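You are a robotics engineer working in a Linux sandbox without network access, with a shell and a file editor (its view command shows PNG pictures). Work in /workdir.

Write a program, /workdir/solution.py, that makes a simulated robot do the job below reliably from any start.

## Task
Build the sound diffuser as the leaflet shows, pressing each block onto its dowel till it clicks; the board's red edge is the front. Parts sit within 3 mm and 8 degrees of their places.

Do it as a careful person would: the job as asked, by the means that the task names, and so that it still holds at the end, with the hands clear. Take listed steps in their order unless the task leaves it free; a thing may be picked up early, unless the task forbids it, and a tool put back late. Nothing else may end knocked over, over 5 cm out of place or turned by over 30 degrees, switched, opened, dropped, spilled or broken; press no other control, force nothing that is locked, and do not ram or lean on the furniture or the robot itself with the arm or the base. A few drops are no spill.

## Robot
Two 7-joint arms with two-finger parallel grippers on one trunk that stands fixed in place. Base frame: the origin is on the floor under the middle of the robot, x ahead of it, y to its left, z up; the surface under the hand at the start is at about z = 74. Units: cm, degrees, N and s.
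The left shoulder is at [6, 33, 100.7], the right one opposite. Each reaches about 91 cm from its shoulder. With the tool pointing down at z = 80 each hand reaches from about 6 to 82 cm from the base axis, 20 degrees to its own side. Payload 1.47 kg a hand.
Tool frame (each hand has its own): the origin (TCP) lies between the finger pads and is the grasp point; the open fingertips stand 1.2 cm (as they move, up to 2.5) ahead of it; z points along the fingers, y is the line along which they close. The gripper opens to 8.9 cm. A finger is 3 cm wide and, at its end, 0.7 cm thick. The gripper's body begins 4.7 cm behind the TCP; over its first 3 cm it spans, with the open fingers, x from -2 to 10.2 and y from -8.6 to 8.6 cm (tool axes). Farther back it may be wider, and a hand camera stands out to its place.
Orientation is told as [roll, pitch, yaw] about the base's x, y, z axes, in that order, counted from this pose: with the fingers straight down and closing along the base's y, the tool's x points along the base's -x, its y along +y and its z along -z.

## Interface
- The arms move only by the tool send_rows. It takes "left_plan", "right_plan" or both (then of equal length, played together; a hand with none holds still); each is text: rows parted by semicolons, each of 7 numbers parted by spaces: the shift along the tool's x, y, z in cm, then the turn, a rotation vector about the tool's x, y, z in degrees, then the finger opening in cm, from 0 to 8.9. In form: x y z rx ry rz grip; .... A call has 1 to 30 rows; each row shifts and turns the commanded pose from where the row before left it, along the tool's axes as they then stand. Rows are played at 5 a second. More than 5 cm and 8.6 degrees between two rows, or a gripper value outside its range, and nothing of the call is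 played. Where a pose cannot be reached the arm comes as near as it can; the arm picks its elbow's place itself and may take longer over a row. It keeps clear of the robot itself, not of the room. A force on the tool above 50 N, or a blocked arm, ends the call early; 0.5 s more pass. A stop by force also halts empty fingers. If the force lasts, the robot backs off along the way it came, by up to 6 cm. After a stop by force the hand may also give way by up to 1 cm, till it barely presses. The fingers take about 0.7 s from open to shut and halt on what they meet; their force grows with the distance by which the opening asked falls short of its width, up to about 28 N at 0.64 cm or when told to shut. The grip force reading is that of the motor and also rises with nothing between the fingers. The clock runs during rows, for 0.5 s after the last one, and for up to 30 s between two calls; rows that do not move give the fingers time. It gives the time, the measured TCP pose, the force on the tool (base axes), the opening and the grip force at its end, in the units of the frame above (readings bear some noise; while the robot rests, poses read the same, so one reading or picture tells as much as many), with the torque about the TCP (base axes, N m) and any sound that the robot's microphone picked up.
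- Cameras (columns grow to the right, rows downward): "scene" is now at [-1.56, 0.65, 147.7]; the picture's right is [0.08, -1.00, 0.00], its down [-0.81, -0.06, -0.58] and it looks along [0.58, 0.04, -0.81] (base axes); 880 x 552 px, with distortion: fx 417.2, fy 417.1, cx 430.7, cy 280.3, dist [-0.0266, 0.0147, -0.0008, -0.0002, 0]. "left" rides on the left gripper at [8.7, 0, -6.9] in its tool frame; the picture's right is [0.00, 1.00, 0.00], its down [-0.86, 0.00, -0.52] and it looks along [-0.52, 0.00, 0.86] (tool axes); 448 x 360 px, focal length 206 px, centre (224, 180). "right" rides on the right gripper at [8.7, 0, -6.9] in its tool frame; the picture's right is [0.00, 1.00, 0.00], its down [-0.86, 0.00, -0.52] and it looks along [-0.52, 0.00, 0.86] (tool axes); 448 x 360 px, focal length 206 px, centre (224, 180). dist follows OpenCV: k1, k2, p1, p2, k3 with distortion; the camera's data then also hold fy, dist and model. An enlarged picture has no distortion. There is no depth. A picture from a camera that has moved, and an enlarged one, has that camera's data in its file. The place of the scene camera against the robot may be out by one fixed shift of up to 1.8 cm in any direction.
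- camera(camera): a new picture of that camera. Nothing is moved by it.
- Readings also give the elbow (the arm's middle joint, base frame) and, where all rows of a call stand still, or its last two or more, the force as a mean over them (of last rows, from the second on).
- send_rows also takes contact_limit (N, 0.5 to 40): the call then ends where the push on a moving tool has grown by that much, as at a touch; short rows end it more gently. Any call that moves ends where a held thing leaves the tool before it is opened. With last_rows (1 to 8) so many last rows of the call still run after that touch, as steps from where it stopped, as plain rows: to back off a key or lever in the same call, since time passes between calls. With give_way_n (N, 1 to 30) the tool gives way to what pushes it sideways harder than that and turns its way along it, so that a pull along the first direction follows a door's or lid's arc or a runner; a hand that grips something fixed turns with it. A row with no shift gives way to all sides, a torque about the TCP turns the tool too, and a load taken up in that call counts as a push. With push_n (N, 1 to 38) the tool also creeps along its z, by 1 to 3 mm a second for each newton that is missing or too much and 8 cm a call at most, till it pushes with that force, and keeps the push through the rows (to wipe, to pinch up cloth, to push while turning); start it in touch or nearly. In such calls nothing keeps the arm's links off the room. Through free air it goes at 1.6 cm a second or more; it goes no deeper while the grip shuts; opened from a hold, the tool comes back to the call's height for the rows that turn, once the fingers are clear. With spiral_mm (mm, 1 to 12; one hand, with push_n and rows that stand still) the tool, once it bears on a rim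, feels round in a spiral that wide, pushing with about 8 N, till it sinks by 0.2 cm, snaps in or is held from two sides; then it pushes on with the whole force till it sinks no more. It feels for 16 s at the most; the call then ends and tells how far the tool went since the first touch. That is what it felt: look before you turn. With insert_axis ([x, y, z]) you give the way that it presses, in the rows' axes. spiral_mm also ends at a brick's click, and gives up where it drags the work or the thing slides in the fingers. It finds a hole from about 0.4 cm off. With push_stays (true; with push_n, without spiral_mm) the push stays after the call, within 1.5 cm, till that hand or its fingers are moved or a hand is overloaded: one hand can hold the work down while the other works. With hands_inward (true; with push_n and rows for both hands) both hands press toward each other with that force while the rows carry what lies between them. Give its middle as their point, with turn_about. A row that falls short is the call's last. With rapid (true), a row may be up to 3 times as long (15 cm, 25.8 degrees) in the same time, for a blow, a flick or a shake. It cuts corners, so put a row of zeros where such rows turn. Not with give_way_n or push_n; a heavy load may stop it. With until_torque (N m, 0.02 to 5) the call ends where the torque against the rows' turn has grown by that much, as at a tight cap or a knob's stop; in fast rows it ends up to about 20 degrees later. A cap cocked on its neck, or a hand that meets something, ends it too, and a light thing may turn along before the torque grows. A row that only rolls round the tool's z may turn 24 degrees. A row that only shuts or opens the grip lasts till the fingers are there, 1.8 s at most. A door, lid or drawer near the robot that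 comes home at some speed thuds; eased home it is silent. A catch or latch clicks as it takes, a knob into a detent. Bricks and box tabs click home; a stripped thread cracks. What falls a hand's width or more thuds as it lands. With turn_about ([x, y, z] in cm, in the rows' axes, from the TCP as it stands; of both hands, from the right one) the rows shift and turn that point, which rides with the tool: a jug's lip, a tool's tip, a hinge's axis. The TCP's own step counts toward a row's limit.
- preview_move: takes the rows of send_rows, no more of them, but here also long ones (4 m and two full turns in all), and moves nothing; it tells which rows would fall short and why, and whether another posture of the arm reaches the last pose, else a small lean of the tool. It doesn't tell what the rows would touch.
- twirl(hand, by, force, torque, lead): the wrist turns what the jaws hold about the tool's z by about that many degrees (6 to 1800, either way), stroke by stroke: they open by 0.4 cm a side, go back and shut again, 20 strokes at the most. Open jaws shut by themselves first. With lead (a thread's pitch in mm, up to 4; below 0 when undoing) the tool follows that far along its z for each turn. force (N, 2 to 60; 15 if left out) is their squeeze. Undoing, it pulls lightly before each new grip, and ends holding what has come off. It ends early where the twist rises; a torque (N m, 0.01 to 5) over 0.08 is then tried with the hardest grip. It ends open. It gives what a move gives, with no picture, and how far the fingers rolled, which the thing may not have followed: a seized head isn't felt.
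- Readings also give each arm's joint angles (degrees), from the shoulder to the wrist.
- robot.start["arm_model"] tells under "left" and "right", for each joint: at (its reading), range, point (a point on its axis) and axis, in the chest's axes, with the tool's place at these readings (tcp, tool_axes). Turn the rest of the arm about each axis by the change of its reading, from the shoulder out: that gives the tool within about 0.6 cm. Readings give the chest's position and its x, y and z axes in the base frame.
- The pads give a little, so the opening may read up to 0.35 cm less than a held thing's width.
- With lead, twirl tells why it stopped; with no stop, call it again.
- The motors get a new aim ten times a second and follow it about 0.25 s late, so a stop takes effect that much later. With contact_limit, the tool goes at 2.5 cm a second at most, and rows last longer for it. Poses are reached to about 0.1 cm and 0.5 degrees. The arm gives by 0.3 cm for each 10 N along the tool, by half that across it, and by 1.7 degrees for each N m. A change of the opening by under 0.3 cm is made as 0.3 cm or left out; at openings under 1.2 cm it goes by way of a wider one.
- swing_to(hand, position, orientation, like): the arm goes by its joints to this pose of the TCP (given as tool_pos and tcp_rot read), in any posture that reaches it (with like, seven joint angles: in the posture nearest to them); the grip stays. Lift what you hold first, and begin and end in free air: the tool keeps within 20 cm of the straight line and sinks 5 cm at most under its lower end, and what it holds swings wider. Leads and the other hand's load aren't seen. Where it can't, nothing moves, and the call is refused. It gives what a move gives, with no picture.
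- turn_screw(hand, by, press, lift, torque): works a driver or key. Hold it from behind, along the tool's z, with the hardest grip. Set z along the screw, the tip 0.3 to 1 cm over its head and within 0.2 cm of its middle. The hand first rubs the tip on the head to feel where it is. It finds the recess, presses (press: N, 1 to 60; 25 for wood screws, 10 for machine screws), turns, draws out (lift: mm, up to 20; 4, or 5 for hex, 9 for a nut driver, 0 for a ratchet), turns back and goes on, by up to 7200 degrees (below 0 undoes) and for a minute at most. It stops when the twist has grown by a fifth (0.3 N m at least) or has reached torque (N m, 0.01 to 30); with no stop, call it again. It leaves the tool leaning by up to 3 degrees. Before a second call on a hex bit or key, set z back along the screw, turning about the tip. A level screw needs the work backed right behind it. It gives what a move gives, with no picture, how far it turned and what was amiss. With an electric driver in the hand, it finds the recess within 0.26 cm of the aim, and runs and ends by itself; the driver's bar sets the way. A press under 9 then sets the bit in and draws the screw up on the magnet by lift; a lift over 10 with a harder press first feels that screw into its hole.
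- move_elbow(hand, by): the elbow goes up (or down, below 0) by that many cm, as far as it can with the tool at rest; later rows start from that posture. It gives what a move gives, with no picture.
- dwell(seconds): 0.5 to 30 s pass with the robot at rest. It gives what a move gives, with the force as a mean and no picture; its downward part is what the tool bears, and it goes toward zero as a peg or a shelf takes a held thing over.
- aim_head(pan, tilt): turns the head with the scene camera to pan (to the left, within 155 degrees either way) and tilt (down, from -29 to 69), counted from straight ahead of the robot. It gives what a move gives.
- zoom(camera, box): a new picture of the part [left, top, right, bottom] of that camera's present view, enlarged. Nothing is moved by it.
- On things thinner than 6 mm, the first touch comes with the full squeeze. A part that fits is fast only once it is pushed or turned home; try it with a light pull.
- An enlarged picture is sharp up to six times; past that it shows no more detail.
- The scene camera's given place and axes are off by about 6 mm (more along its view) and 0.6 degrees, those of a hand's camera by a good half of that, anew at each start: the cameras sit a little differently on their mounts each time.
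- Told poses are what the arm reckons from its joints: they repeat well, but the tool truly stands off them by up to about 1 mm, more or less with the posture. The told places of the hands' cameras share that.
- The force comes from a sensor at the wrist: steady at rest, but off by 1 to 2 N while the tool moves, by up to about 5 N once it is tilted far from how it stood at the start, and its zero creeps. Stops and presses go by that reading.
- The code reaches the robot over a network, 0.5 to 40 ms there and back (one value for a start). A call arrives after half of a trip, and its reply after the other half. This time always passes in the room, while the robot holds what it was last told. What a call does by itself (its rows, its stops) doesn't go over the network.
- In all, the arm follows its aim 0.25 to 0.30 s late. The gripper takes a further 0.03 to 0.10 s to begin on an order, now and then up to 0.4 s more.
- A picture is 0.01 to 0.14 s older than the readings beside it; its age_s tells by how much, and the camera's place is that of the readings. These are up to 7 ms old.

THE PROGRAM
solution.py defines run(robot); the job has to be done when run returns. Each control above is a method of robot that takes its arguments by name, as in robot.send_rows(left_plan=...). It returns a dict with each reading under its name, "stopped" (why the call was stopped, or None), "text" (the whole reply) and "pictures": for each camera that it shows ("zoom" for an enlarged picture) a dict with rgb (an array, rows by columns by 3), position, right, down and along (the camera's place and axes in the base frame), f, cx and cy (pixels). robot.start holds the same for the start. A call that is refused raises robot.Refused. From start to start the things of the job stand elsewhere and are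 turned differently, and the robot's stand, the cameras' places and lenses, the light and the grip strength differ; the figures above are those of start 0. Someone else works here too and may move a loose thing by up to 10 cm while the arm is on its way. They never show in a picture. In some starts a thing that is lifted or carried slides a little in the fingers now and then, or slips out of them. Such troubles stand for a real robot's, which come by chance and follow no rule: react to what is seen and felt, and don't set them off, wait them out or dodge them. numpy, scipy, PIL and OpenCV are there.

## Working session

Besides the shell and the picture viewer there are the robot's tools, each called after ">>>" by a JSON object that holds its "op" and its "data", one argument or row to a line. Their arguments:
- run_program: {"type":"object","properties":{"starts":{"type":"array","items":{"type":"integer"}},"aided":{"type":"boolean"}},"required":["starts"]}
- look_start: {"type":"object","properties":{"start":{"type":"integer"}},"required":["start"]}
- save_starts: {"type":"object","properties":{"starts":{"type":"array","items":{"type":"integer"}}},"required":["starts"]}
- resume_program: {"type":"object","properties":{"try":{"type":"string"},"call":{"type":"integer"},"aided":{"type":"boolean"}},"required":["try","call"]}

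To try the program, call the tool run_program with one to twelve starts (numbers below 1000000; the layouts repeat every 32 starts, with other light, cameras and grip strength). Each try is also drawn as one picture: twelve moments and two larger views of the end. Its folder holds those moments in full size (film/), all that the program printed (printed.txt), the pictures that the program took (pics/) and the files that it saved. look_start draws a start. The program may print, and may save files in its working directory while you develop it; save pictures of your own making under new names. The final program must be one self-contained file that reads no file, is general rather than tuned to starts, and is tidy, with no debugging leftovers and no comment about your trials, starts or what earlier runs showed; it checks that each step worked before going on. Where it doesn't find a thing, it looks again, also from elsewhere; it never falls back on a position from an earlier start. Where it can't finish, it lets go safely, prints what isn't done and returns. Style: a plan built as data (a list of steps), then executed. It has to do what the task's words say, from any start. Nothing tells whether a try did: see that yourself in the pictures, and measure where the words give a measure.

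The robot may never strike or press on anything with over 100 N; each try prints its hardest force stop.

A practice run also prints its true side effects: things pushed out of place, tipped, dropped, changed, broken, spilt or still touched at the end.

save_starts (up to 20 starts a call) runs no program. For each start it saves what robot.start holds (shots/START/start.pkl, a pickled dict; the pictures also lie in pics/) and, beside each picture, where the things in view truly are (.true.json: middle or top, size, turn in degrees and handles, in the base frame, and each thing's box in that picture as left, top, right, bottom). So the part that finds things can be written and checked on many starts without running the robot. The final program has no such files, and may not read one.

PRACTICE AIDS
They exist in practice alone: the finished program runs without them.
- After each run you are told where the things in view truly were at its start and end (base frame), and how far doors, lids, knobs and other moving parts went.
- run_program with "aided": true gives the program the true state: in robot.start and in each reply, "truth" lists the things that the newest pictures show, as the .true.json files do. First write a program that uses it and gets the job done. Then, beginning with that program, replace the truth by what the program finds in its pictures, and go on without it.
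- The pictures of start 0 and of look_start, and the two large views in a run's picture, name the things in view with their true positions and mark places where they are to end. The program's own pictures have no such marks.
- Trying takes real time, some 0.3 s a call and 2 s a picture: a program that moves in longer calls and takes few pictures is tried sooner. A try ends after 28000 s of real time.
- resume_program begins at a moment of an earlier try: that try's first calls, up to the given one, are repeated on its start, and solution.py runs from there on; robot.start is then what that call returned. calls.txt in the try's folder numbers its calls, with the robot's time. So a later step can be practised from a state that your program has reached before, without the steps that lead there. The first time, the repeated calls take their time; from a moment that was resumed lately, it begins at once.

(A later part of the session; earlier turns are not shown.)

```bash
cd /workdir && cat dev/head.py dev/geo.py dev/vis.py
```

```text
"""Builds the sound diffuser: reads the leaflet, stands the blocks up and presses each onto its dowel.

Lengths are in cm and angles in degrees. Poses are 4x4 matrices in the base frame.
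"""
import copy
import functools
import itertools
from dataclasses import dataclass

import cv2
import numpy as np
from scipy.spatial.transform import Rotation

TABLE = 74.0
PIXEL_MIDDLE = 0.5

# The kit. A block's z runs from its hole to its top; the board's red edge lies on its -y side.
BLOCK_LENGTH = {"cream": 2.5, "orange": 5.0, "teal": 7.5, "blue": 10.0}
BLOCK_WIDTH = 4.0
COLUMNS, ROWS, PITCH = 5, 4, 4.1
BOARD_HALF = (11.85, 9.8)
PLATE_TOP, RIM_TOP, RIM_WIDTH, DOWEL_TOP = 1.8, 2.4, 1.5, 3.0


class Trouble(Exception):
    """A step did not go as planned; the scene has to be looked at afresh."""


# ---------------------------------------------------------------- geometry

UP = np.array([0.0, 0.0, 1.0])
TOOL_DOWN = np.diag([-1.0, 1.0, -1.0])
CORNERS = np.array(list(itertools.product((-1.0, 1.0), repeat=3)))


def unit(v):
    return v / np.maximum(np.linalg.norm(v, axis=-1, keepdims=True), 1e-9)


def turn(*rotvec):
    return Rotation.from_rotvec(np.array(rotvec, float), degrees=True).as_matrix()


def frame(position=(0, 0, 0), rotation=None):
    pose = np.eye(4)
    pose[:3, 3] = position
    if rotation is not None:
        pose[:3, :3] = rotation
    return pose


def inverse(pose):
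    return frame(-pose[:3, :3].T @ pose[:3, 3], pose[:3, :3].T)


def apply(pose, points):
    return np.asarray(points, float) @ pose[:3, :3].T + pose[:3, 3]


def shifted(pose, by):
    return frame(pose[:3, 3] + by, pose[:3, :3])


def nudged(pose, step):
    """The pose shifted by step[:3] and turned about its own origin by step[3:], in outer axes."""
    return frame(pose[:3, 3] + step[:3], turn(*step[3:]) @ pose[:3, :3])


def apart(a, b):
    """Distance and angle between two poses."""
    angle = Rotation.from_matrix(a[:3, :3].T @ b[:3, :3]).magnitude()
    return np.linalg.norm(a[:3, 3] - b[:3, 3]), np.degrees(angle)


def heading(v):
    return np.degrees(np.arctan2(v[1], v[0]))


@dataclass
class Box:
    pose: np.ndarray
    half: np.ndarray
    bevel: float = 0.1

    @staticmethod
    def between(low, high, bevel=0.1):
        low, high = np.array(low, float), np.array(high, float)
        return Box(frame((low + high) / 2), (high - low) / 2, bevel)

    def moved(self, pose):
        return Box(pose @ self.pose, self.half, self.bevel)

    def corners(self):
        return apply(self.pose, CORNERS * self.half)

    def distance(self, points):
        over = np.abs((points - self.pose[:3, 3]) @ self.pose[:3, :3]) - self.half
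        return np.linalg.norm(np.maximum(over, 0), axis=-1) + np.minimum(over.max(-1), 0)

    def hides(self, eye, points):
        """Which of the points the box hides from the eye."""
        origin = (eye - self.pose[:3, 3]) @ self.pose[:3, :3]
        ray = (points - eye) @ self.pose[:3, :3]
        ray = np.where(np.abs(ray) < 1e-9, 1e-9, ray)
        a, b = (-self.half - origin) / ray, (self.half - origin) / ray
        enter, leave = np.minimum(a, b).max(-1), np.maximum(a, b).min(-1)
        return (enter < leave) & (enter < 1) & (leave > 0)


def moved(boxes, pose):
    return [box.moved(pose) for box in boxes]


def hidden(eye, points, boxes):
    result = np.zeros(len(points), bool)
    for box in boxes:
        result |= box.hides(eye, points)
    return result


# ---------------------------------------------------------------- pictures and edge fitting

class View:
    """A picture with its camera; pose maps (right, down, along) to the base frame."""

    def __init__(self, picture, fix=None, blockers=()):
        self.rgb = picture["rgb"]
        self.height, self.width = self.rgb.shape[:2]
        axes = np.stack([picture[k] for k in ("right", "down", "along")], 1)
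        self.told = frame(picture["position"], Rotation.from_matrix(axes).as_matrix())
        self.pose = self.told if fix is None else self.told @ fix
        self.focal = np.array([picture["f"], picture.get("fy", picture["f"])])
        self.centre = np.array([picture["cx"], picture["cy"]]) - PIXEL_MIDDLE
        self.dist = picture.get("dist")
        self.blockers = list(blockers)

    @property
    def eye(self):
        return self.pose[:3, 3]

    def tones(self):
        """Brightness and two colour channels, scaled so that edges in shade count too."""
        level = np.log(cv2.GaussianBlur(self.rgb.astype(np.float32), (0, 0), 0.7) + 14)
        r, g, b = np.moveaxis(level, 2, 0)
        return np.dstack([(r + g + b) / 3, r - b, 1.2 * (g - (r + b) / 2)])

    def pixels(self, local):
        xy = local[..., :2] / np.maximum(local[..., 2:], 1e-3)
        if self.dist is not None:
            k1, k2, p1, p2, k3 = self.dist
            x, y = np.moveaxis(np.clip(xy, -2, 2), -1, 0)
            r = x * x + y * y
            gain = 1 + r * (k1 + r * (k2 + r * k3))
            xy = np.stack([x * gain + 2 * p1 * x * y + p2 * (r + 2 * x * x),
                           y * gain + 2 * p2 * x * y + p1 * (r + 2 * y * y)], -1)
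        return xy * self.focal + self.centre

    def project(self, points):
        return self.pixels((np.asarray(points, float) - self.eye) @ self.pose[:3, :3])

    def inside(self, uv, border=2):
        return ((uv >= border) & (uv <= (self.width - 1 - border, self.height - 1 - border))).all(-1)

    def sees(self, points, others=()):
        return self.inside(self.project(points)) & ~hidden(self.eye, points, self.blockers + list(others))


def sample(image, uv):
    """Values of an image at an array of pixel places."""
    uv = np.asarray(uv, np.float32)
    grid = uv.reshape(uv.shape[0], -1, 2)
    values = cv2.remap(image, grid, None, cv2.INTER_LINEAR, borderMode=cv2.BORDER_REPLICATE)
    return values.reshape(uv.shape[:-1] + image.shape[2:])


@functools.lru_cache(maxsize=None)
def edge_marks(half, spacing):
    """Points along the twelve edges of a box, their directions and the two faces' normals."""
    marks, axes = [], np.eye(3)
    for k in range(3):
        i, j = (k + 1) % 3, (k + 2) % 3
        count = max(1, round(2 * (half[k] - 0.2) / spacing))
        for si, sj in itertools.product((-1, 1), repeat=2):
            for t in ((np.arange(count) + 0.5) / count * 2 - 1) * (half[k] - 0.2):
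                a, b = si * axes[i], sj * axes[j]
                marks.append([t * axes[k] + a * half[i] + b * half[j], axes[k], a, b])
    return np.array(marks).transpose(1, 0, 2)


def visible_edges(view, boxes, others, spacing):
    """Points on those edges of the boxes that the view shows, with their directions."""
    points, ways = [], []
    for box in boxes:
        place, way, a, b = edge_marks(tuple(box.half), spacing) @ box.pose[:3, :3].T
        place = place + box.pose[:3, 3]
        ray = unit(view.eye - place)
        face_a, face_b = (ray * a).sum(1), (ray * b).sum(1)
        rim = unit(np.cross(way, ray))
        rim *= np.sign((rim * (a + b)).sum(1, keepdims=True))
        bulge = np.where((face_a * face_b > 0)[:, None], unit(a + b), rim)
        place = place + box.bevel * (bulge - a - b)
        keep = (np.maximum(face_a, face_b) > 0.1) & (place[:, 2] > TABLE + 0.3)
        points.append(place[keep])
        ways.append(way[keep])
    points, ways = np.vstack(points), np.vstack(ways)
    lifted = points + 0.3 * unit(view.eye - points)
    keep = view.sees(lifted, list(boxes) + list(others))
    return points[keep], ways[keep]


def find_edges(view, points, ways, reach, spacing):
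    """For each point, how many pixels along its normal the picture's edge lies, and how strong it is."""
    uv = view.project(points)
    along = view.project(points + ways * spacing / 2) - uv
    normal = unit(along)[:, ::-1] * (1, -1)
    depth = (points - view.eye) @ view.pose[:3, 2]
    span = np.clip(reach * view.focal[0] / depth, 1.6, 40)
    steps = np.arange(-np.ceil(span.max()) - 2, np.ceil(span.max()) + 2.1, 0.5)
    places = (uv[:, None, None] + normal[:, None, None] * steps[None, :, None, None]
              + along[:, None, None] * np.linspace(-0.8, 0.8, 5)[None, None, :, None])
    profile = sample(view.tones, places).mean(2)
    slope = np.linalg.norm(profile[:, 4:] - profile[:, :-4], axis=2)
    steps = steps[2:-2]
    peak = np.zeros_like(slope, bool)
    peak[:, 1:-1] = (slope[:, 1:-1] >= slope[:, :-2]) & (slope[:, 1:-1] > slope[:, 2:])
    nearness = 1 - 0.6 * (steps / span[:, None]) ** 2
    score = np.sqrt(slope) * nearness * peak * (np.abs(steps) <= span[:, None])
    rows, best = np.arange(len(uv)), score.argmax(1).clip(1, len(steps) - 2)
    left, mid, right = (slope[rows, best + k] for k in (-1, 0, 1))
    offset = steps[best] + np.clip(0.25 * (right - left) / np.maximum(2 * mid - left - right, 1e-6), -0.3, 0.3)
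    return uv, normal, offset, mid * (score[rows, best] > 0), view.focal[0] / depth


def fit_edges(sightings, model, spread, reaches, spacing=0.6):
    """Fits parameters so that the edges of boxes fall on the edges in pictures.

    A sighting is (view, boxes in their body's frame, other boxes that may hide them).
    model(x) gives a (camera pose, body pose) pair for each; spread is how far each parameter may stray.
    Gives the parameters, the share of edge points that were found in place, and their number.
    """
    spread = np.asarray(spread, float)
    x, free = np.zeros(len(spread)), np.flatnonzero(spread)
    share, count = 0.0, 0
    for reach in reaches:
        found = []
        for index, ((view, boxes, others), (camera, body)) in enumerate(zip(sightings, model(x))):
            view.tones
            view = copy.copy(view)
            view.pose = camera
            points, ways = visible_edges(view, moved(boxes, body), others, spacing)
            if len(points):
                uv, normal, offset, strength, scale = find_edges(view, points, ways, reach, spacing)
                goal = (uv * normal).sum(1) + offset
                found.append((index, view, apply(inverse(body), points), normal, goal, strength, scale))
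        if not found:
            return x, 0.0, 0

        def misses(values):
            pairs = model(values)
            return np.concatenate([
                (view.pixels(apply(inverse(pairs[i][0]) @ pairs[i][1], local)) * normal).sum(1) - goal
                for i, view, local, normal, goal, _, _ in found])

        strength, scale = (np.concatenate([f[k] for f in found]) for k in (5, 6))
        trust = np.clip((strength - 0.04) / 0.12, 0, 1)
        miss = misses(x)
        slopes = np.stack([(misses(x + 0.01 * np.eye(len(x))[k]) - miss) / 0.01 for k in free], 1)
        step = np.zeros(len(free))
        for width in (1.0, 0.5, 0.3, 0.3):
            soft = np.maximum(width * reach * scale, 0.5)
            weight = trust / (1 + ((miss + slopes @ step) / soft) ** 2) ** 2 / (2 + (0.15 * scale) ** 2)
            normal_matrix = slopes.T @ (weight[:, None] * slopes) + np.diag(spread[free] ** -2)
            step = -np.linalg.solve(normal_matrix, slopes.T @ (weight * miss) + x[free] / spread[free] ** 2)
        x[free] += step
        in_place = (np.abs(miss + slopes @ step) < np.maximum(1.0, 0.08 * scale)) & (strength > 0.07)
        share, count = in_place.mean(), int(in_place.sum())
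    return x, share, count


def fit_body(views, boxes, pose, spread, reaches, others=(), spacing=0.6):
    """The pose of one body as the views show it, the share of its edges found, and their number."""
    def model(x):
        return [(view.pose, nudged(pose, x)) for view in views]

    x, share, count = fit_edges([(view, boxes, others) for view in views], model, spread, reaches, spacing)
    return nudged(pose, x), share, count
```

```bash
cd /workdir && cat dev/kit.py dev/find.py
```

```text
# ---------------------------------------------------------------- the kit's parts

def block_shape(colour):
    return [Box(frame(), np.array([BLOCK_WIDTH, BLOCK_WIDTH, BLOCK_LENGTH[colour]]) / 2)]


def resting_pose(colour, xy, yaw, lying):
    """A block on the table; a lying one has its top end toward yaw."""
    if lying:
        return frame((*xy, TABLE + BLOCK_WIDTH / 2), turn(0, 0, yaw) @ turn(0, 90, 0))
    return frame((*xy, TABLE + BLOCK_LENGTH[colour] / 2), turn(0, 0, yaw))


@dataclass(eq=False)
class Block:
    colour: str
    pose: np.ndarray
    certainty: float = 0.0
    failures: int = 0

    @property
    def length(self):
        return BLOCK_LENGTH[self.colour]

    @property
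    def centre(self):
        return self.pose[:3, 3]

    @property
    def lying(self):
        return abs(self.pose[2, 2]) < 0.7

    def boxes(self):
        return moved(block_shape(self.colour), self.pose)

    def weigh(self, evidence):
        """Adds evidence that the hole is where the pose says; turns the pose round if it is not."""
        self.certainty += evidence
        if self.certainty < 0:
            self.pose = self.pose @ frame(rotation=turn(180, 0, 0))
            self.certainty = -self.certainty


def rim_bars():
    a, b = BOARD_HALF
    c, d = a - RIM_WIDTH, b - RIM_WIDTH
    spans = [(-a, -b, a, -d), (-a, d, a, b), (-a, -d, -c, d), (c, -d, a, d)]
    return [Box.between((x0, y0, PLATE_TOP), (x1, y1, RIM_TOP)) for x0, y0, x1, y1 in spans]


RIM = rim_bars()
PLATE = Box.between((-BOARD_HALF[0], -BOARD_HALF[1], 0), (*BOARD_HALF, PLATE_TOP))
CELLS = list(itertools.product(range(COLUMNS), range(ROWS)))


def cell_xy(cell):
    """Columns count from the left and rows from the front."""
    return PITCH * (np.array(cell) - ((COLUMNS - 1) / 2, (ROWS - 1) / 2))


def seat(cell, colour):
    return frame((*cell_xy(cell), PLATE_TOP + BLOCK_LENGTH[colour] / 2))


def seated_boxes(placed):
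    return [box for cell, colour in placed.items() for box in moved(block_shape(colour), seat(cell, colour))]


def dowel_boxes():
    return [Box.between((*(cell_xy(c) - 0.4), PLATE_TOP), (*(cell_xy(c) + 0.4), DOWEL_TOP)) for c in CELLS]


# ---------------------------------------------------------------- finding things

def log_colour(view):
    """Log brightness, red over green and green over blue."""
    r, g, b = np.moveaxis(np.log(cv2.GaussianBlur(view.rgb.astype(np.float32), (0, 0), 1.0) + 5), 2, 0)
    return np.dstack([(r + g + b) / 3, r - g, g - b])


def table_colour(view):
    """The table's grey in this view, by which its white is balanced."""
    x, y = np.meshgrid(np.arange(34.0, 76.0), np.arange(-48.0, 48.0))
    points = np.stack([x.ravel(), y.ravel(), np.full(x.size, TABLE)], 1)
    colours = sample(log_colour(view), view.project(points[view.sees(points)])[:, None])[:, 0]
    grey = colours[np.abs(colours[:, 1:] - 0.05).max(1) < 0.25]
    return np.median(grey if len(grey) > 20 else colours, 0)


def paint_masks(view, grey):
    light, u, v = np.moveaxis(log_colour(view) - grey, 2, 0)
    return {
        "teal": (u < -0.4) & (v > 0.4 * u),
        "blue": (v < -0.33) & (u < 0.05) & (v <= 0.4 * u),
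        "red": (u > 0.7) & (v < 0.3 * u),
        "orange": (u > 0.6) & (v >= 0.3 * u),
        "wood": (u > 0.19) & (u <= 0.6) & (v > 0.33),
        "cream": (u > -0.04) & (u <= 0.19) & (v > 0.135) & (v < 0.55) & (light > -0.7),
        "paper": (np.abs(u) < 0.16) & (np.abs(v) < 0.2) & (light > 0.35),
        "table": (np.abs(u) < 0.11) & (np.abs(v) < 0.13) & (light > -0.7) & (light < 0.5),
    }


def outline(view, boxes):
    points = np.vstack([view.project(box.corners()) for box in boxes])
    return cv2.convexHull(np.clip(points, -3000, 3000).astype(np.float32))[:, 0]


def fill(image, polygon, value):
    cv2.fillConvexPoly(image, np.round(polygon * 8).astype(np.int32), value, shift=3)


def silhouettes(view, boxes, grow=0.0):
    mask = np.zeros((view.height, view.width), np.uint8)
    for box in boxes:
        fill(mask, outline(view, [Box(box.pose, box.half + grow)]), 1)
    return mask > 0


def on_plane(view, uv, z):
    """Where the rays through pixels meet a level plane (lens distortion left aside)."""
    xy = (np.asarray(uv, float) - view.centre) / view.focal
    ray = np.concatenate([xy, np.ones_like(xy[..., :1])], -1) @ view.pose[:3, :3].T
    return view.eye + ray * (z - view.eye[2]) / np.minimum(ray[..., 2:], -1e-3)


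def patches(mask, least):
    """The connected patches of a mask as pixel lists, the largest first."""
    count, labels, stats, _ = cv2.connectedComponentsWithStats(mask.astype(np.uint8))
    order = sorted(range(1, count), key=lambda k: -stats[k, cv2.CC_STAT_AREA])
    return [np.argwhere(labels == k)[:, ::-1] for k in order if stats[k, cv2.CC_STAT_AREA] >= least]


def opened(mask, size):
    return cv2.morphologyEx(mask.astype(np.uint8), cv2.MORPH_OPEN, np.ones((size, size), np.uint8)) > 0


def closed(mask, size):
    return cv2.morphologyEx(mask.astype(np.uint8), cv2.MORPH_CLOSE, np.ones((size, size), np.uint8)) > 0


def fit_board(views, pose, placed, spread, reaches, others=()):
    return fit_body(views, RIM + seated_boxes(placed), pose, spread, reaches,
                    [PLATE.moved(pose)] + list(others))


def board_template(eye, pose, placed, cell):
    """The board's paints as they fall on the table's plane, seen from the eye."""
    names = ["wood", "red"] + list(BLOCK_LENGTH)
    parts = [(PLATE, "wood"), (RIM[0], "red")] + list(zip(seated_boxes(placed), placed.values()))
    parts[2:] = sorted(parts[2:], key=lambda part: -np.linalg.norm((apply(pose, part[0].pose[:3, 3]) - eye)[:2]))
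    half = int(30 / cell)
    labels = np.full((2 * half + 1, 2 * half + 1), 255, np.uint8)
    for box, name in parts:
        corners = box.moved(pose).corners()
        flat = eye[:2] + (corners[:, :2] - eye[:2]) * (eye[2] - TABLE) / (eye[2] - corners[:, 2:])
        hull = cv2.convexHull(((flat - pose[:2, 3]) / cell + half).astype(np.float32))[:, 0]
        fill(labels, hull, names.index(name))
    return {name: (labels == k).astype(np.float32) for k, name in enumerate(names) if (labels == k).any()}


def spot_board(view, masks, placed, near=(60.0, 0.0), radius=40.0, cell=0.5):
    """The board's rough pose, by matching its paints at every place and turn."""
    span = np.arange(-int((radius + 30) / cell), int((radius + 30) / cell) + 1) * cell
    x, y = np.meshgrid(near[0] + span, near[1] + span)
    uv = view.project(np.dstack([x, y, np.full_like(x, TABLE)]))
    flat = {name: (sample(mask.astype(np.float32), uv) - 0.4) * view.inside(uv).astype(np.float32)
            for name, mask in masks.items()}
    best, found = -np.inf, None
    for yaw in range(0, 360, 4):
        template = board_template(view.eye, frame((*near, TABLE), turn(0, 0, yaw)), placed, cell)
        score = sum(cv2.matchTemplate(flat[name], part, cv2.TM_CCORR) * (6 if name == "red" else 1)
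                    for name, part in template.items())
        _, top, _, place = cv2.minMaxLoc(score)
        if top > best:
            xy = np.array(near) + (np.array(place) - (len(score) - 1) / 2) * cell
            best, found = top, frame((*xy, TABLE), turn(0, 0, yaw))
    return found


def block_guesses(view, colour, votes, pixels):
    """The best standing and the best lying poses for one block in a patch of its colour."""
    middle = on_plane(view, pixels.mean(0), TABLE + 2)
    size = view.focal[0] / np.linalg.norm(middle - view.eye)
    shrink = min(1.0, 4.0 / size)
    low = np.maximum(pixels.min(0) - int(9 * size), 0)
    high = pixels.max(0) + int(9 * size)
    area = cv2.resize(votes[low[1]:high[1], low[0]:high[0]], None, fx=shrink, fy=shrink, interpolation=cv2.INTER_AREA)
    guesses = []
    for lying, yaw in [(False, a) for a in range(0, 90, 9)] + [(True, a) for a in range(0, 180, 9)]:
        pose = resting_pose(colour, middle[:2], yaw, lying)
        shape = (outline(view, moved(block_shape(colour), pose)) - view.project(pose[:3, 3])) * shrink
        half = int(np.abs(shape).max()) + 1
        template = np.zeros((2 * half + 1, 2 * half + 1), np.float32)
        fill(template, shape + half, 1.0)
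        _, score, _, place = cv2.minMaxLoc(cv2.filter2D(area, -1, template, borderType=cv2.BORDER_CONSTANT))
        xy = on_plane(view, (np.array(place) + 0.5) / shrink - 0.5 + low, pose[2, 3])[:2]
        guesses.append((score, score / template.sum(), lying, yaw, resting_pose(colour, xy, yaw, lying)))
    chosen = []
    for _, filled, lying, yaw, pose in sorted(guesses, key=lambda g: -g[0]):
        fresh = all(lying != other or abs((yaw - angle + 90) % 180 - 90) > 20 for other, angle, _ in chosen)
        if filled > 0.35 and fresh and len(chosen) < 4:
            chosen.append((lying, yaw, pose))
    return [pose for _, _, pose in chosen]


def spot_blocks(view, masks, known, barred):
    """Blocks that rest on the table, each with a rating. known are boxes that are no loose blocks."""
    taken = silhouettes(view, known + view.blockers, 0.15)
    painted = np.any([masks[colour] for colour in BLOCK_LENGTH], 0)
    found = []
    for colour in BLOCK_LENGTH:
        mask = opened(masks[colour] & ~taken & ~barred, 3)
        left = mask.copy()
        for _ in range(4):
            fresh = 0
            for pixels in patches(left, 30):
                size = view.focal[0] / np.linalg.norm(on_plane(view, pixels.mean(0), TABLE + 2) - view.eye)
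                if not 7 < len(pixels) / size ** 2 < 300:
                    continue
                votes = np.where(taken | painted, 0, -1).astype(np.float32)
                votes[pixels[:, 1], pixels[:, 0]] = 1
                others = known + [box for _, block in found for box in block.boxes()]
                rated = []
                for guess in block_guesses(view, colour, votes, pixels):
                    pose, share, count = fit_body([view], block_shape(colour), guess, (1, 1, 0, 0, 0, 10),
                                                  (0.7, 0.4, 0.25), others)
                    block = Block(colour, pose)
                    inner = silhouettes(view, block.boxes(), -0.15) & ~taken
                    cover = mask[inner].sum() / max((inner & (mask | ~painted)).sum(), 1)
                    clash = any(box.distance(block.centre) < 1.5 for box in others)
                    if count > 15 and share > 0.5 and cover > 0.7 and not clash:
                        rated.append((share + cover + 0.5 * (votes[inner] > 0).sum() / len(pixels), count * share, block))
                if rated:
                    _, rating, block = max(rated, key=lambda r: r[0])
                    found.append((rating, block))
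                    left &= ~silhouettes(view, block.boxes(), 0.25)
                    fresh += 1
                else:
                    left[pixels[:, 1], pixels[:, 0]] = False
            if not fresh:
                break
    return found


def hole_contrast(view, block, end, others):
    """How much the middle of an end face stands out from the rest, or None where it is badly seen."""
    face = apply(block.pose, (0, 0, end * (block.length / 2 + 0.05)))
    ray = view.eye - face
    facing = unit(ray) @ block.pose[:3, 2] * end
    if facing < 0.2 or facing * view.focal[0] / np.linalg.norm(ray) < 4:
        return None
    x, y = (grid.ravel() for grid in np.meshgrid(np.linspace(-1.45, 1.45, 30), np.linspace(-1.45, 1.45, 30)))
    points = apply(block.pose, np.stack([x, y, np.full_like(x, end * block.length / 2)], 1))
    seen = view.sees(points, others)
    middle, round_it = seen & (np.hypot(x, y) < 0.62), seen & (np.hypot(x, y) > 0.9)
    if middle.sum() < 0.9 * (np.hypot(x, y) < 0.62).sum() or round_it.sum() < 300:
        return None
    level = sample(view.rgb.astype(np.float32).sum(2), view.project(points).reshape(30, 30, 2))
    level = cv2.GaussianBlur(np.log(level + 10), (0, 0), 1.0).ravel()
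    terms = np.stack([x ** i * y ** j for i in range(3) for j in range(3 - i)], 1)
    rest = level - terms @ np.linalg.lstsq(terms[round_it], level[round_it], rcond=None)[0]
    return rest[middle].std() / (rest[round_it].std() + 0.004)


def find_leaflet(view, masks):
    """The leaflet's four corners in the view, clockwise from its top left, or None."""
    best, found = 0.0, None
    for pixels in patches(opened(closed(masks["paper"], 5), 3), 1500)[:8]:
        hull = cv2.convexHull(pixels.astype(np.float32))
        corners = four_corners(hull)
        inside = np.zeros(masks["paper"].shape, np.uint8)
        fill(inside, corners, 1)
        printed = min(masks[colour][inside > 0].mean() for colour in ("teal", "blue"))
        if printed > best and cv2.contourArea(hull) > 0.85 * inside.sum():
            best, found = printed, corners
    return found if best > 0.004 else None


def four_corners(hull):
    corners = cv2.approxPolyN(hull.astype(np.float32), 4, ensure_convex=True).reshape(4, 2)
    offset = corners - corners.mean(0)
    return corners[np.argsort(np.arctan2(offset[:, 1], offset[:, 0]))].astype(np.float32)


def straightened(image, corners, width, height):
    goal = np.float32([(0, 0), (width, 0), (width, height), (0, height)])
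    return cv2.warpPerspective(image, cv2.getPerspectiveTransform(corners, goal), (width, height))


def read_pattern(view, grey, corners):
    """The colour of each cell in the leaflet's view from above, or None if it is not read surely."""
    page = straightened(log_colour(view) - grey.astype(np.float32), corners, 800, 600)
    page -= np.median(page[page[..., 0] > np.percentile(page[..., 0], 60)], 0)
    ink = opened(closed(page[..., 0] < -0.35, 3), 7)
    ink[:300], ink[:, :400] = False, False
    for pixels in patches(ink, 8000):
        hull = cv2.convexHull(pixels.astype(np.float32))
        plan = straightened(page, four_corners(hull), int(20 * BOARD_HALF[0]), int(20 * BOARD_HALF[1]))
        if np.median(plan[-12:-4, 20:-20, 1]) < 0.6:
            continue
        pattern = {}
        for cell in CELLS:
            x, y = (10 * (np.array(BOARD_HALF) + cell_xy(cell) * (1, -1))).astype(int)
            _, u, v = np.median(plan[y - 12:y + 12, x - 12:x + 12], (0, 1))
            name = min(PRINTED, key=lambda k: np.hypot(u - PRINTED[k][0], v - PRINTED[k][1]))
            if DEBUG: DEBUG.append((name, u, v))
            if name != "wood":
                pattern[cell] = name
        return pattern
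    return None
```

```bash
cd /workdir && cat dev/base.py dev/kin0.py dev/t5.py dev/mont.py
```

```text
import numpy as np, cv2, time, pickle
from scipy.spatial.transform import Rotation as Rot
R0=np.diag([-1.,1,-1])
def rpy2R(r): return Rot.from_euler('xyz',r,degrees=True).as_matrix()@R0
def R2rpy(R): return Rot.from_matrix(R@R0.T).as_euler('xyz',degrees=True)
def rv(v): return Rot.from_rotvec(np.array(v,float),degrees=True).as_matrix()
class H:
    def __init__(s,robot,side):
        s.r=robot;s.side=side;s.grip=8.9;s.last=robot.start
    def pose(s): return np.array(s.last[s.side+'_tool_pos']),rpy2R(s.last[s.side+'_tcp_rot'])
    def rows(s,p,R=None,grip=None,step=4,turn=8,hold=0):
        p0,Ra=s.pose()
        if R is None:R=Ra
        if grip is not None:s.grip=grip
        w=Rot.from_matrix(Ra.T@R).as_rotvec(degrees=True)
        n=int(max(1,np.ceil(np.linalg.norm(p-p0)/step),np.ceil(np.linalg.norm(w)/turn)))
        out=[]
        for i in range(n):
            d=(Ra@rv(w*i/n)).T@(p-p0)/n
            out.append(list(d)+list(w/n)+[s.grip])
        out+=[[0]*6+[s.grip]]*hold
        return out
    def send(s,rows,**k):
        for i in range(0,len(rows),30):
            s.last=s.r.send_rows(**{s.side+'_plan':';'.join(' '.join('%.4f'%v for v in r) for r in rows[i:i+30])},**k)
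            if s.last['stopped']:break
        return s.last
    def go(s,p,R=None,grip=None,step=4,hold=0,**k):
        return s.send(s.rows(np.array(p,float),R,grip,step,hold=hold),**k)
    def setgrip(s,g):
        s.grip=g; return s.send([[0]*6+[g]])
    def swing(s,p,R,like=None):
        k={} if like is None else dict(like=[float(a) for a in like])
        s.last=s.r.swing_to(hand=s.side,position=[float(a) for a in p],orientation=[float(a) for a in R2rpy(R)],**k)
        return s.last
    def show(s,tag=''):
        L=s.last;d=s.side
        extra=[l for l in L['text'].split('\n') if not l.startswith(('left','right','chest','head','time'))]
        print(tag,'t',L['time'],L[d+'_tool_pos'],L[d+'_tcp_rot'],'F',L[d+'_force'],'T',L[d+'_ft_torque'],'gap',L[d+'_finger_gap'],L[d+'_gripper_force'],'q',L[d+'_joint angles'],'STOP' if L['stopped'] else '',L['stopped'] or '',extra)
def proj(c,P):
    d=np.asarray(P,float)-c['position']; x=d@c['right'];y=d@c['down'];z=d@c['along']
    x=x/z;y=y/z
    if 'dist' in c:
        k=c['dist'];r=x*x+y*y;g=1+k[0]*r+k[1]*r*r
        x,y=x*g+2*k[2]*x*y+k[3]*(r+2*x*x),y*g+k[2]*(r+2*y*y)+2*k[3]*x*y
    return np.stack([c['f']*x+c['cx'],c.get('fy',c['f'])*y+c['cy']],-1)
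def zoomat(robot,name,c,P,half):
    u,v=proj(c,P); h,w=c['rgb'].shape[:2]
    hx=half;hy=half*h/w
    u=np.clip(u,hx,w-hx);v=np.clip(v,hy,h-hy)
    return robot.zoom(camera=name,box=[int(u-hx),int(v-hy),int(u+hx),int(v+hy)])['pictures']['zoom']
def skew(a):
    return np.array([[0,-a[2],a[1]],[a[2],0,-a[0]],[-a[1],a[0],0]])
class Kin:
    def __init__(s,start,side):
        m=start['arm_model'][side]
        C=np.array(start['chest axes']).T; o=np.array(start['chest position'])
        s.at=np.array(m['at']);s.lo,s.hi=np.array(m['range']).T
        s.pt=np.array(m['point'])@C.T+o
        s.ax=np.array(m['axis'])@C.T; s.ax/=np.linalg.norm(s.ax,axis=1)[:,None]
        s.p=C@np.array(m['tcp'])+o; s.R=C@np.array(m['tool_axes']).T
        s.K=[skew(a) for a in s.ax]; s.sg=1 if side=='right' else -1
    def fk(s,q):
        q=np.radians(np.atleast_2d(q)-s.at);n=len(q)
        R=np.tile(np.eye(3),(n,1,1));t=np.zeros((n,3));P=[];A=[]
        for i in range(7):
            P.append(R@s.pt[i]+t);A.append(R@s.ax[i])
            K=s.K[i];R=R@(np.eye(3)+np.sin(q[:,i,None,None])*K+(1-np.cos(q[:,i,None,None]))*(K@K))
            t=P[-1]-R@s.pt[i]
        return R@s.p+t,R@s.R,np.stack(P,1),np.stack(A,1)
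    def ik(s,p,R,q=None,iters=40):
        p=np.atleast_2d(p);R=R.reshape(-1,3,3);n=len(p)
        if q is None:
            d=p-15*R[:,:,2]-s.pt[0];az=np.degrees(np.arctan2(d[:,1],d[:,0]))
            q=np.tile([0,10,0,100,0,60,0.],(n,1));q[:,0]=az*s.sg
            for _ in range(2):
                _,Rc,_,A=s.fk(q)
                M=np.einsum('nji,njk->nik',Rc,R)
                q[:,6]+=np.degrees(np.arctan2(M[:,1,0]-M[:,0,1],M[:,0,0]+M[:,1,1]))*np.einsum('ni,ni->n',A[:,6],Rc[:,:,2])
        q=np.array(np.atleast_2d(q),float)
        for it in range(iters):
            pc,Rc,P,A=s.fk(q)
            e=np.hstack([p-pc,25*Rot.from_matrix(R@Rc.transpose(0,2,1)).as_rotvec()])
            J=np.concatenate([np.cross(A,pc[:,None]-P),25*A],2).transpose(0,2,1)
            g=np.zeros((n,7))
            if it<iters-8: g[:,2]=-.3*np.radians(q[:,2])
            r=e-np.einsum('nij,nj->ni',J,g)
            dq=np.degrees(g+np.einsum('nji,nj->ni',J,np.linalg.solve(J@J.transpose(0,2,1)+4*np.eye(6),r[...,None])[...,0]))
            dq*=np.minimum(1,25/np.abs(dq).max(1).clip(1e-9))[:,None]
            q+=dq; q[:,6]=(q[:,6]+180)%360-180
            q[:,3]=q[:,3].clip(28,178)
        return q,np.linalg.norm(e,axis=1)
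import pickle,time
for f in ('head','geo','vis','kit','find'): exec(open(f'dev/{f}.py').read())
PRINTED={"cream":(.05,.15),"orange":(.7,.5),"teal":(-.7,.05),"blue":(-.3,-.6),"wood":(.3,.45)};DEBUG=[('x',0,0)]
np.set_printoptions(precision=2,suppress=True,linewidth=150)
ims=[];HC=[];out={}
for s in range(12):
    S=pickle.load(open(f'runs/005_start{s}/survey.pkl','rb'));t0=time.time()
    v=View(S['scene']);grey=table_colour(v);M=paint_masks(v,grey)
    B=spot_board(v,M,{});t=S['truth'][0];Bt=frame(np.array(t['centre'])-[0,0,1.5],turn(0,0,t['yaw']))
    zb=View(S['zb'])
    B1,sh,n=fit_board([zb],B,{},(2,2,2,1,1,4),(1.5,1,.6,.4,.25,.15,.15))
    # camera fix from truth board (yaw kept from camera)
    Bt=frame(Bt[:3,3],turn(0,0,heading(B1[:3,0])))
    fix=inverse(zb.told)@Bt@inverse(B1)@zb.told
    L=find_leaflet(v,M);zf=View(S['zf']);Lz=find_leaflet(zf,paint_masks(zf,grey));pat=read_pattern(zf,grey,Lz)
    t1=time.time()
    found=[]
    for k in ('zl','zr'):
        z=View(S[k],fix);bar=np.zeros((z.height,z.width),np.uint8);fill(bar,z.project(on_plane(View(S['scene'],fix),L,74)),1)
        for r,b in spot_blocks(z,paint_masks(z,grey),moved(RIM+[PLATE],Bt),bar>0): found.append((r,b,z))
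    bl=[]
    for r,b,z in sorted(found,key=lambda f:-f[0]):
        if all(np.linalg.norm(b.centre-o.centre)>2.5 for o,_ in bl): bl.append((b,z))
    errs=[]
    for t in S['truth'][1:]:
        b,z=min(bl,key=lambda b:np.linalg.norm(b[0].centre-t['centre']))
        e=np.linalg.norm(b.centre-t['centre']);ey=(heading(b.pose[:3,2])-t['yaw']+90)%180-90 if b.lying else (heading(b.pose[:3,0])-t['yaw']+45)%90-45
        errs.append((e,abs(ey)))
        if e>.8 or abs(ey)>5 or b.lying!=(t['tilt']==90): print('   BAD',t['name'],t['centre'],t['yaw'],b.centre,b.lying,ey)
        if b.lying:
            ok=np.cos(np.radians(heading(b.pose[:3,2])-t['yaw']))>0
            for end in (1,-1):
                h=hole_contrast(z,b,end,[x for o,_ in bl if o is not b for x in o.boxes()])
                if h is not None: HC.append((b.colour,(end==-1)==ok,round(h,1)))
    print(s,'board',(B1[:3,3]-Bt[:3,3]),round((heading(B1[:3,0])-S['truth'][0]['yaw']+180)%360-180,1),round(sh,2),[sum(b.colour==c for b,_ in bl) for c in BLOCK_LENGTH],np.max(errs,0),'t %.1f %.1f'%(t1-t0,time.time()-t1),' '.join(''.join(pat.get((i,j),'.')[0] for i in range(5)) for j in (3,2,1,0)))
for k in PRINTED:
    a=np.array([d[1:] for d in DEBUG if d[0]==k]);print(k,a.min(0),a.mean(0),a.max(0))
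for c in list(BLOCK_LENGTH)[1:]:
    for h in (True,False): print(c,h,np.sort([x[2] for x in HC if x[0]==c and x[1]==h]))
import sys,cv2,numpy as np
out,cols,sc=sys.argv[1],int(sys.argv[2]),float(sys.argv[3])
ims=[cv2.imread(f) for f in sys.argv[4:]]
h=max(i.shape[0] for i in ims);w=max(i.shape[1] for i in ims)
ims=[cv2.resize(i,(int(i.shape[1]*sc*h/i.shape[0]),int(h*sc)),interpolation=cv2.INTER_AREA if sc<1 else cv2.INTER_CUBIC) for i in ims]
w=max(i.shape[1] for i in ims)
ims=[np.pad(i,((0,0),(0,w-i.shape[1]),(0,0))) for i in ims]
for i,f in zip(ims,sys.argv[4:]): cv2.putText(i,f.split('/')[-1][:-4],(3,14),0,.5,(0,255,255))
while len(ims)%cols: ims.append(ims[0]*0)
cv2.imwrite(out,np.vstack([np.hstack(ims[i:i+cols]) for i in range(0,len(ims),cols)]))
```

View /workdir/start0/pics/000_scene.png

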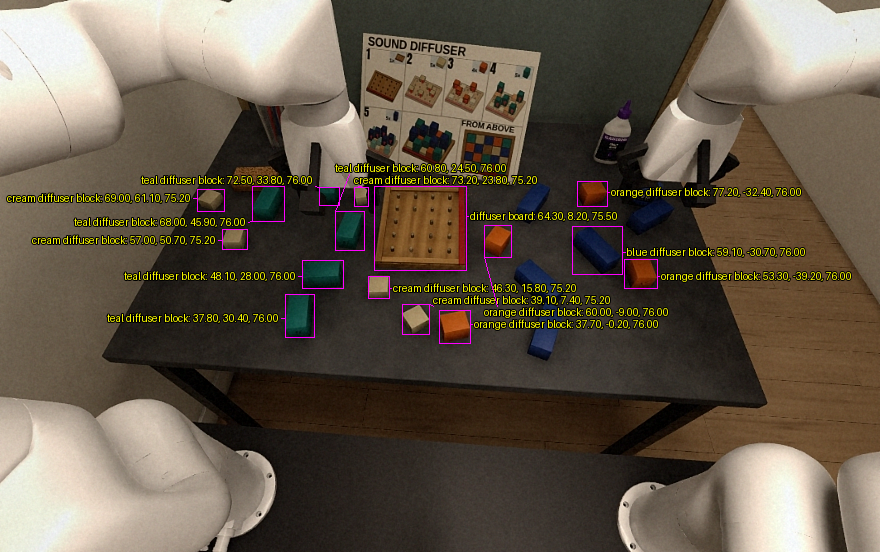

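```bash
cd /workdir && cat dev/e7.py dev/e5.py; ls runs runs/011*; cat runs/011*/printed.txt | head -40; python -c "
import json
t=json.load(open('shots/0/pics/000_scene.true.json')) if 0 else None
"; ls shots/0 shots/0/pics
```

```text
def run(robot):
    L=H(robot,'left');Rr=H(robot,'right');K={};out=[]
    def sw(h,p,R):
        q,e=K[h.side].ik(np.array(p,float),R); assert e[0]<.5,(p,e)
        h.swing(p,R,q[0])
    def park(h):
        sg=1 if h.side=='left' else -1
        sw(h,[32,51*sg,111.],rpy2R([0,0,180+35*sg]))
    for h in (L,Rr):
        K[h.side]=Kin(robot.start,h.side);park(h)
    rng=np.random.default_rng(0)
    for h,xy,tilt,yaw in ((L,(44,43),0,0),(L,(58,38),0,70),(L,(58,38),30,0),(Rr,(61,-19),0,0),(Rr,(61,-19),25,40),(Rr,(66,-24),35,0)):
        R=rpy2R([0,tilt,180+yaw]);z=74+2.5*np.cos(np.radians(tilt))+1.4*np.sin(np.radians(tilt))
        P=np.array([*xy,z]);sw(h,P+[0,0,15],R);h.setgrip(0);sw(h,P+[0,0,8],R)
        cp,cR=P+[0,0,8],R;rec=[]
        def to(p,Rn):
            nonlocal cp,cR
            n=int(np.linalg.norm(p-cp)/3)+1;w=Rot.from_matrix(cR.T@Rn).as_rotvec(degrees=True)
            h.send([list(cR.T@(p-cp)/n)+list(w/n)+[0]]*n+[[0]*7]*2);cp,cR=p,Rn
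            s=h.side;rec.append((cp,cR,*h.pose(),h.last[s+'_mean force'],h.last[s+'_ft_torque'],h.last[s+'_joint angles'],h.last['stopped']))
        to(P+[0,0,1.5],R);to(P+[0,0,.6],R)
        rad=P[:2]-K[h.side].pt[0,:2];rad/=np.linalg.norm(rad)
        for i in range(9):
            dz=rng.uniform(.5,1.8) if i else .5
            to(P+np.array([*(-.35*dz*rad+rng.normal(0,.2,2)*dz),-dz]),rv(rng.normal(0,.6,3))@R)
        to(P+[0,0,1],R)
        out.append((h.side,rec));h.go(P+[0,0,15])
        if xy==(58,38) and tilt: park(h)
    pickle.dump(out,open('comp.pkl','wb'))
def run(robot):
    np.set_printoptions(precision=2,suppress=True,linewidth=150)
    L=H(robot,'left');Rr=H(robot,'right');K={}
    def sw(h,p,R):
        q,e=K[h.side].ik(np.array(p,float),R); assert e[0]<.5,(p,e)
        h.swing(p,R,q[0])
    def park(h):
        sg=1 if h.side=='left' else -1
        sw(h,[32,51*sg,111.],rpy2R([0,0,180+35*sg]))
    for h in (L,Rr):
        K[h.side]=Kin(robot.start,h.side);park(h)
    a=np.radians(2);u=np.array([np.cos(a),np.sin(a),0]);v=np.array([-u[1],u[0],0])
    def rep(tag):
        print(tag,L.pose()[0]-T,L.last['left_force'],[l[:60] for l in L.last['text'].split('\n') if l.split(':')[0] not in robot.start and 'joints allow' not in l and 'mean f' not in l] or '')
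    for k,(x,y,yaw,i,j) in enumerate(((46.3,15.8,4,-1,1.5),(39.1,7.4,-54,-2,-1.5),(57,50.7,5,0,-1.5))):
        R=rpy2R([0,0,180+yaw]);p=np.array([x,y,76.5+2.4-1.6])
        sw(L,p+[0,0,12],R);L.setgrip(6);L.go(p,R,step=2.5)
        L.setgrip(0);L.go(p+[0,0,10],R)
        T=np.array([64.3,8.2,79.1])+4.1*i*u+4.1*j*v
        R=rpy2R([0,0,182]);sw(L,T+[0,0,8],R)
        L.go(T+[0,0,3],R);L.go(T+[0,0,1.5],R);rep('--%d'%k)
        still=[[0]*7]*3
        if k==1: L.send(still,push_n=35,spiral_mm=2);rep('spiral')
        if k==2: L.send(still*3,push_n=30);rep('push')
        if k==0:
            for n in range(14):
                d=np.array([0,0,-.25])
                L.send([list(R.T@d)+[0,0,0,0]]+still[:2]);rep(n)
                if L.last['stopped'] or L.last['left_force'][2]>30:break
            L.send([[0,0,-.2,0,0,0,0]]*6);rep('back')
        L.send([[0,0,-.15,0,0,0,0]]*6,contact_limit=3);rep('pull')
        L.setgrip(5);rep('open');L.go(L.pose()[0]+[0,0,10])
    park(L)
runs:
003_start0
004_start0
005_start0
005_start1
005_start10
005_start11
005_start2
005_start3
005_start4
005_start5
005_start6
005_start7
005_start8
005_start9
006_start0
007_start0
008_start0
009_start0
010_start0
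011_start0

runs/011_start0:
calls.txt
comp.pkl
film
film.png
pics
printed.txt
solution.py
shots/0:
pics
start.pkl

shots/0/pics:
000_left.json
000_left.png
000_left.true.json
000_right.json
000_right.png
000_right.true.json
000_scene.json
000_scene.png
000_scene.true.json
```

```bash
cd /workdir && python -c "
import pickle,cv2
S=pickle.load(open('runs/005_start0/survey.pkl','rb'))
cv2.imwrite('v/a.png',S['zf']['rgb'][...,::-1])
cv2.imwrite('v/b.png',S['scene']['rgb'][...,::-1])
print(S['truth'][:3])
s=pickle.load(open('shots/0/start.pkl','rb'))
print(s.keys()); print(s['arm_model']['left'])
"; cat runs/010_start0/printed.txt | cut -c1-200 | head -60
```

```text
[{'name': 'diffuser board', 'centre': [64.3, 8.2, 75.5], 'size': [23.7, 19.6, 3.0], 'yaw': 2.0, 'tilt': 0, 'foot_top_z': [74.0, 77.0]}, {'name': 'cream diffuser block', 'centre': [39.1, 7.4, 75.2], 'size': [4.0, 4.0, 2.5], 'yaw': 126.0, 'tilt': 0, 'foot_top_z': [74.0, 76.5]}, {'name': 'cream diffuser block', 'centre': [69.0, 61.1, 75.2], 'size': [4.0, 4.0, 2.5], 'yaw': 162.0, 'tilt': 0, 'foot_top_z': [74.0, 76.5]}]
dict_keys(['stopped', 'text', 'time', 'left_tool_pos', 'left_tcp_rot', 'left_force', 'left_ft_torque', 'left_finger_gap', 'left_gripper_force', 'left_joint angles', 'left_elbow', 'right_tool_pos', 'right_tcp_rot', 'right_force', 'right_ft_torque', 'right_finger_gap', 'right_gripper_force', 'right_joint angles', 'right_elbow', 'chest position', 'chest axes', 'head pan, tilt', 'pictures', 'arm_model'])
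{'at': [39.12, -16.95, -14.82, 122.18, -4.46, 74.27, -153.88], 'range': [[-175.0, 175.0], [-116.0, 118.0], [-175.0, 175.0], [-3.0, 181.0], [-175.0, 175.0], [-95.0, 178.0], [-175.0, 175.0]], 'point': [[6.0, 33.0, 0.0], [6.0, 33.0, 0.0], [-0.63, 38.39, 28.03], [3.99, 36.37, 29.51], [35.73, 21.47, 27.66], [35.73, 21.47, 27.66], [42.56, 18.13, 17.97]], 'axis': [[0.0, 0.0, -1.0], [0.6309, 0.7759, 0.0], [0.2262, -0.1839, -0.9566], [0.42, 0.9044, -0.0746], [-0.8643, 0.4237, 0.271], [0.4403, 0.8979, 0.0003], [-0.0003, -0.0002, 1.0]], 'slides': [False, False, False, False, False, False, False], 'tcp': [42.57, 18.13, 2.99], 'tool_axes': [[-1.0, -0.0001, -0.0003], [-0.0001, 1.0, 0.0002], [0.0003, 0.0002, -1.0]]}
--0 [-0.02  0.02  1.52] [0.6, -0.1, -0.1] 
0 [-0.04 -0.02  1.24] [0.2, 0.0, -0.1] 
1 [-0.04 -0.01  1.05] [0.1, 0.0, 0.2] 
2 [0.04 0.05 0.98] [-2.0, 1.0, 4.9] 
3 [0.03 0.05 0.98] [-2.7, 1.3, 8.2] 
4 [0.04 0.04 0.98] [-4.4, 1.9, 11.5] 
5 [0.05 0.04 0.97] [-7.0, 2.7, 16.4] 
6 [0.13 0.02 0.86] [-6.4, 2.7, 17.4] 
7 [0.25 0.06 0.61] [-3.5, 2.6, 16.2] 
8 [0.37 0.04 0.35] [-2.2, 2.7, 15.7] 
9 [ 0.32  0.08 -0.2 ] [-0.8, 1.5, 10.9] 
10 [ 0.32  0.07 -0.2 ] [-3.9, 2.5, 15.3] 
11 [ 0.34  0.04 -0.27] [-4.3, 3.1, 19.4] 
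12 [ 0.33  0.03 -0.27] [-6.4, 3.8, 23.5] 
13 [ 0.34  0.02 -0.28] [-7.9, 4.2, 26.7] 
back [ 0.34  0.03 -0.28] [4.0, 0.0, 5.6] 
pull [-0.04  0.05 -0.2 ] [-1.6, 1.2, 0.6] ['stopped in row 6 (left hand): the force on the tool changed ']
open [-0.01  0.05 -0.31] [0.1, -0.2, 0.0] 
--1 [-0.06  0.04  1.51] [-0.2, -0.3, -0.2] 
spiral [-0.61  0.09 -0.32] [-0.6, 0.6, 2.1] ['the left tool went since the first touch: [-0.59, 0.09, -1.5', 'heard: snap', 'stopped in row 3 (left hand): it sank and bears again, or is']
pull [-0.57  0.07 -0.34] [0.9, -0.3, -1.1] ['stopped in row 4 (left hand): the force on the tool changed ']
open [-0.57  0.07 -0.33] [0.3, 0.1, 0.3] 
--2 [0.02 0.03 1.51] [0.3, -0.3, 0.4] 
push [ 0.44 -0.01 -0.28] [-7.5, 5.7, 25.2] 
pull [ 0.45  0.01 -0.27] [0.0, 0.1, 0.2] ['stopped in row 2 (left hand): the force on the tool changed ']
open [ 0.44 -0.   -0.28] [0.1, 0.1, 0.2] 
```

View /workdir/v/a.png

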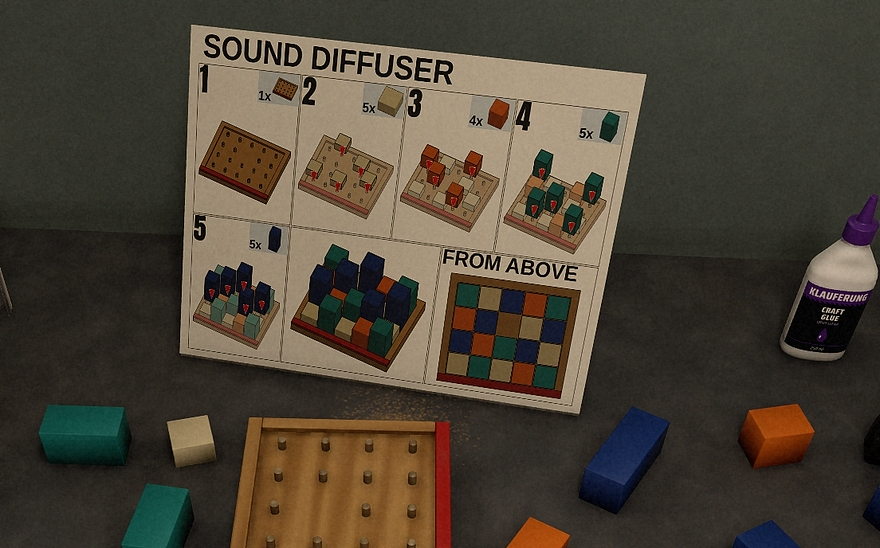

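```bash
cd /workdir && cat > dev/st2.py <<'E'
import json,glob,numpy as np,pickle
def layout(s):
    L=[]
    for f in ('scene','left','right'):
        t=json.load(open(f'shots/{s}/pics/000_{f}.true.json'))
        t=t if isinstance(t,list) else t.get('things',t)
        for o in t:
            if 'centre' in o and not any(np.linalg.norm(np.array(o['centre'])-p['centre'])<.5 for p in L): L.append(o)
    return L
if __name__=='__main__':
  for s in range(32):
    L=layout(s);b=[o for o in L if 'board' in o['name']][0]
    a=np.radians(b['yaw']);R=np.array([[np.cos(a),-np.sin(a)],[np.sin(a),np.cos(a)]])
    d=lambda p:min(np.hypot(p[0]-6,p[1]-33),np.hypot(p[0]-6,p[1]+33))
    cells=[d(np.array(b['centre'][:2])+R@(4.1*np.array([i-2,j-1.5]))) for i in range(5) for j in range(4)]
    far=[]
    for o in L:
        if 'block' in o['name'] and 'diffuser' in o['name'] and d(o['centre'])>71:
            p=o['centre'];az=np.degrees(np.arctan2(p[1]-33*np.sign(p[1]),p[0]-6))
            rel=(o['yaw']-az+180)%360-180 if o['tilt']==90 else (o['yaw']-az+45)%90-45
            far.append('%s%s%.0f/%.0f'%(o['name'][0],'L' if o['tilt']==90 else 'S',d(p),rel))
    print(s,len(L),b['centre'][:2],b['yaw'],'cell max %.0f n>72: %d'%(max(cells),sum(c>72 for c in cells)),' '.join(far))
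E
python dev/st2.py
```

```text
0 16 [64.3, 8.2] 2.0 cell max 73 n>72: 1 oL71/105
1 16 [48.0, -3.6] -175.0 cell max 59 n>72: 0 
2 16 [67.5, 0.0] -90.0 cell max 75 n>72: 5 oL72/-156 tL77/-87
3 16 [67.5, 5.0] -90.0 cell max 75 n>72: 3 oL77/-127
4 16 [63.3, -8.2] -85.0 cell max 71 n>72: 0 
5 16 [62.5, 1.4] -63.0 cell max 72 n>72: 1 
6 16 [70.9, -7.4] -173.0 cell max 79 n>72: 8 tL77/158 bL74/-165
7 16 [61.6, -11.9] -106.0 cell max 69 n>72: 0 
8 16 [45.2, -2.4] -76.0 cell max 55 n>72: 0 
9 16 [62.5, 0.0] -90.0 cell max 71 n>72: 0 tL71/-128
10 16 [62.5, -10.0] 179.0 cell max 71 n>72: 0 
11 16 [71.8, 9.3] -88.0 cell max 79 n>72: 7 cS74/-37 cS74/13 oL72/-33
12 16 [65.7, -6.7] -87.0 cell max 72 n>72: 2 tL71/-175
13 16 [65.5, -13.0] -7.0 cell max 73 n>72: 1 
14 16 [66.6, -7.5] -83.0 cell max 73 n>72: 2 
15 16 [63.7, 5.5] -91.0 cell max 71 n>72: 0 cS75/32
16 16 [69.1, 0.4] -92.0 cell max 77 n>72: 6 
17 16 [64.4, 8.0] -90.0 cell max 72 n>72: 1 
18 16 [62.1, -5.9] 93.0 cell max 70 n>72: 0 tL71/-132
19 16 [64.4, 5.1] 78.0 cell max 72 n>72: 0 
20 16 [66.8, -1.5] 162.0 cell max 77 n>72: 5 tL74/118
21 16 [46.3, 4.6] -170.0 cell max 59 n>72: 0 bL72/157
22 16 [65.4, 3.3] -3.0 cell max 75 n>72: 4 tL75/130
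23 16 [57.5, 9.7] 93.0 cell max 66 n>72: 0 
24 16 [54.2, 5.1] -177.0 cell max 65 n>72: 0 oL74/28 tL71/-118
25 16 [66.4, 1.8] -94.0 cell max 74 n>72: 3 cS78/6 tL74/116
26 16 [74.6, -0.1] -89.0 cell max 82 n>72: 13 
27 16 [64.7, -3.4] -92.0 cell max 73 n>72: 1 
28 16 [65.4, 11.9] -84.0 cell max 72 n>72: 1 
29 16 [69.0, 0.0] 3.0 cell max 78 n>72: 7 
30 16 [53.8, -4.2] 6.0 cell max 64 n>72: 0 
31 16 [70.8, -1.7] -101.0 cell max 78 n>72: 8 oL82/116 tL72/18
```

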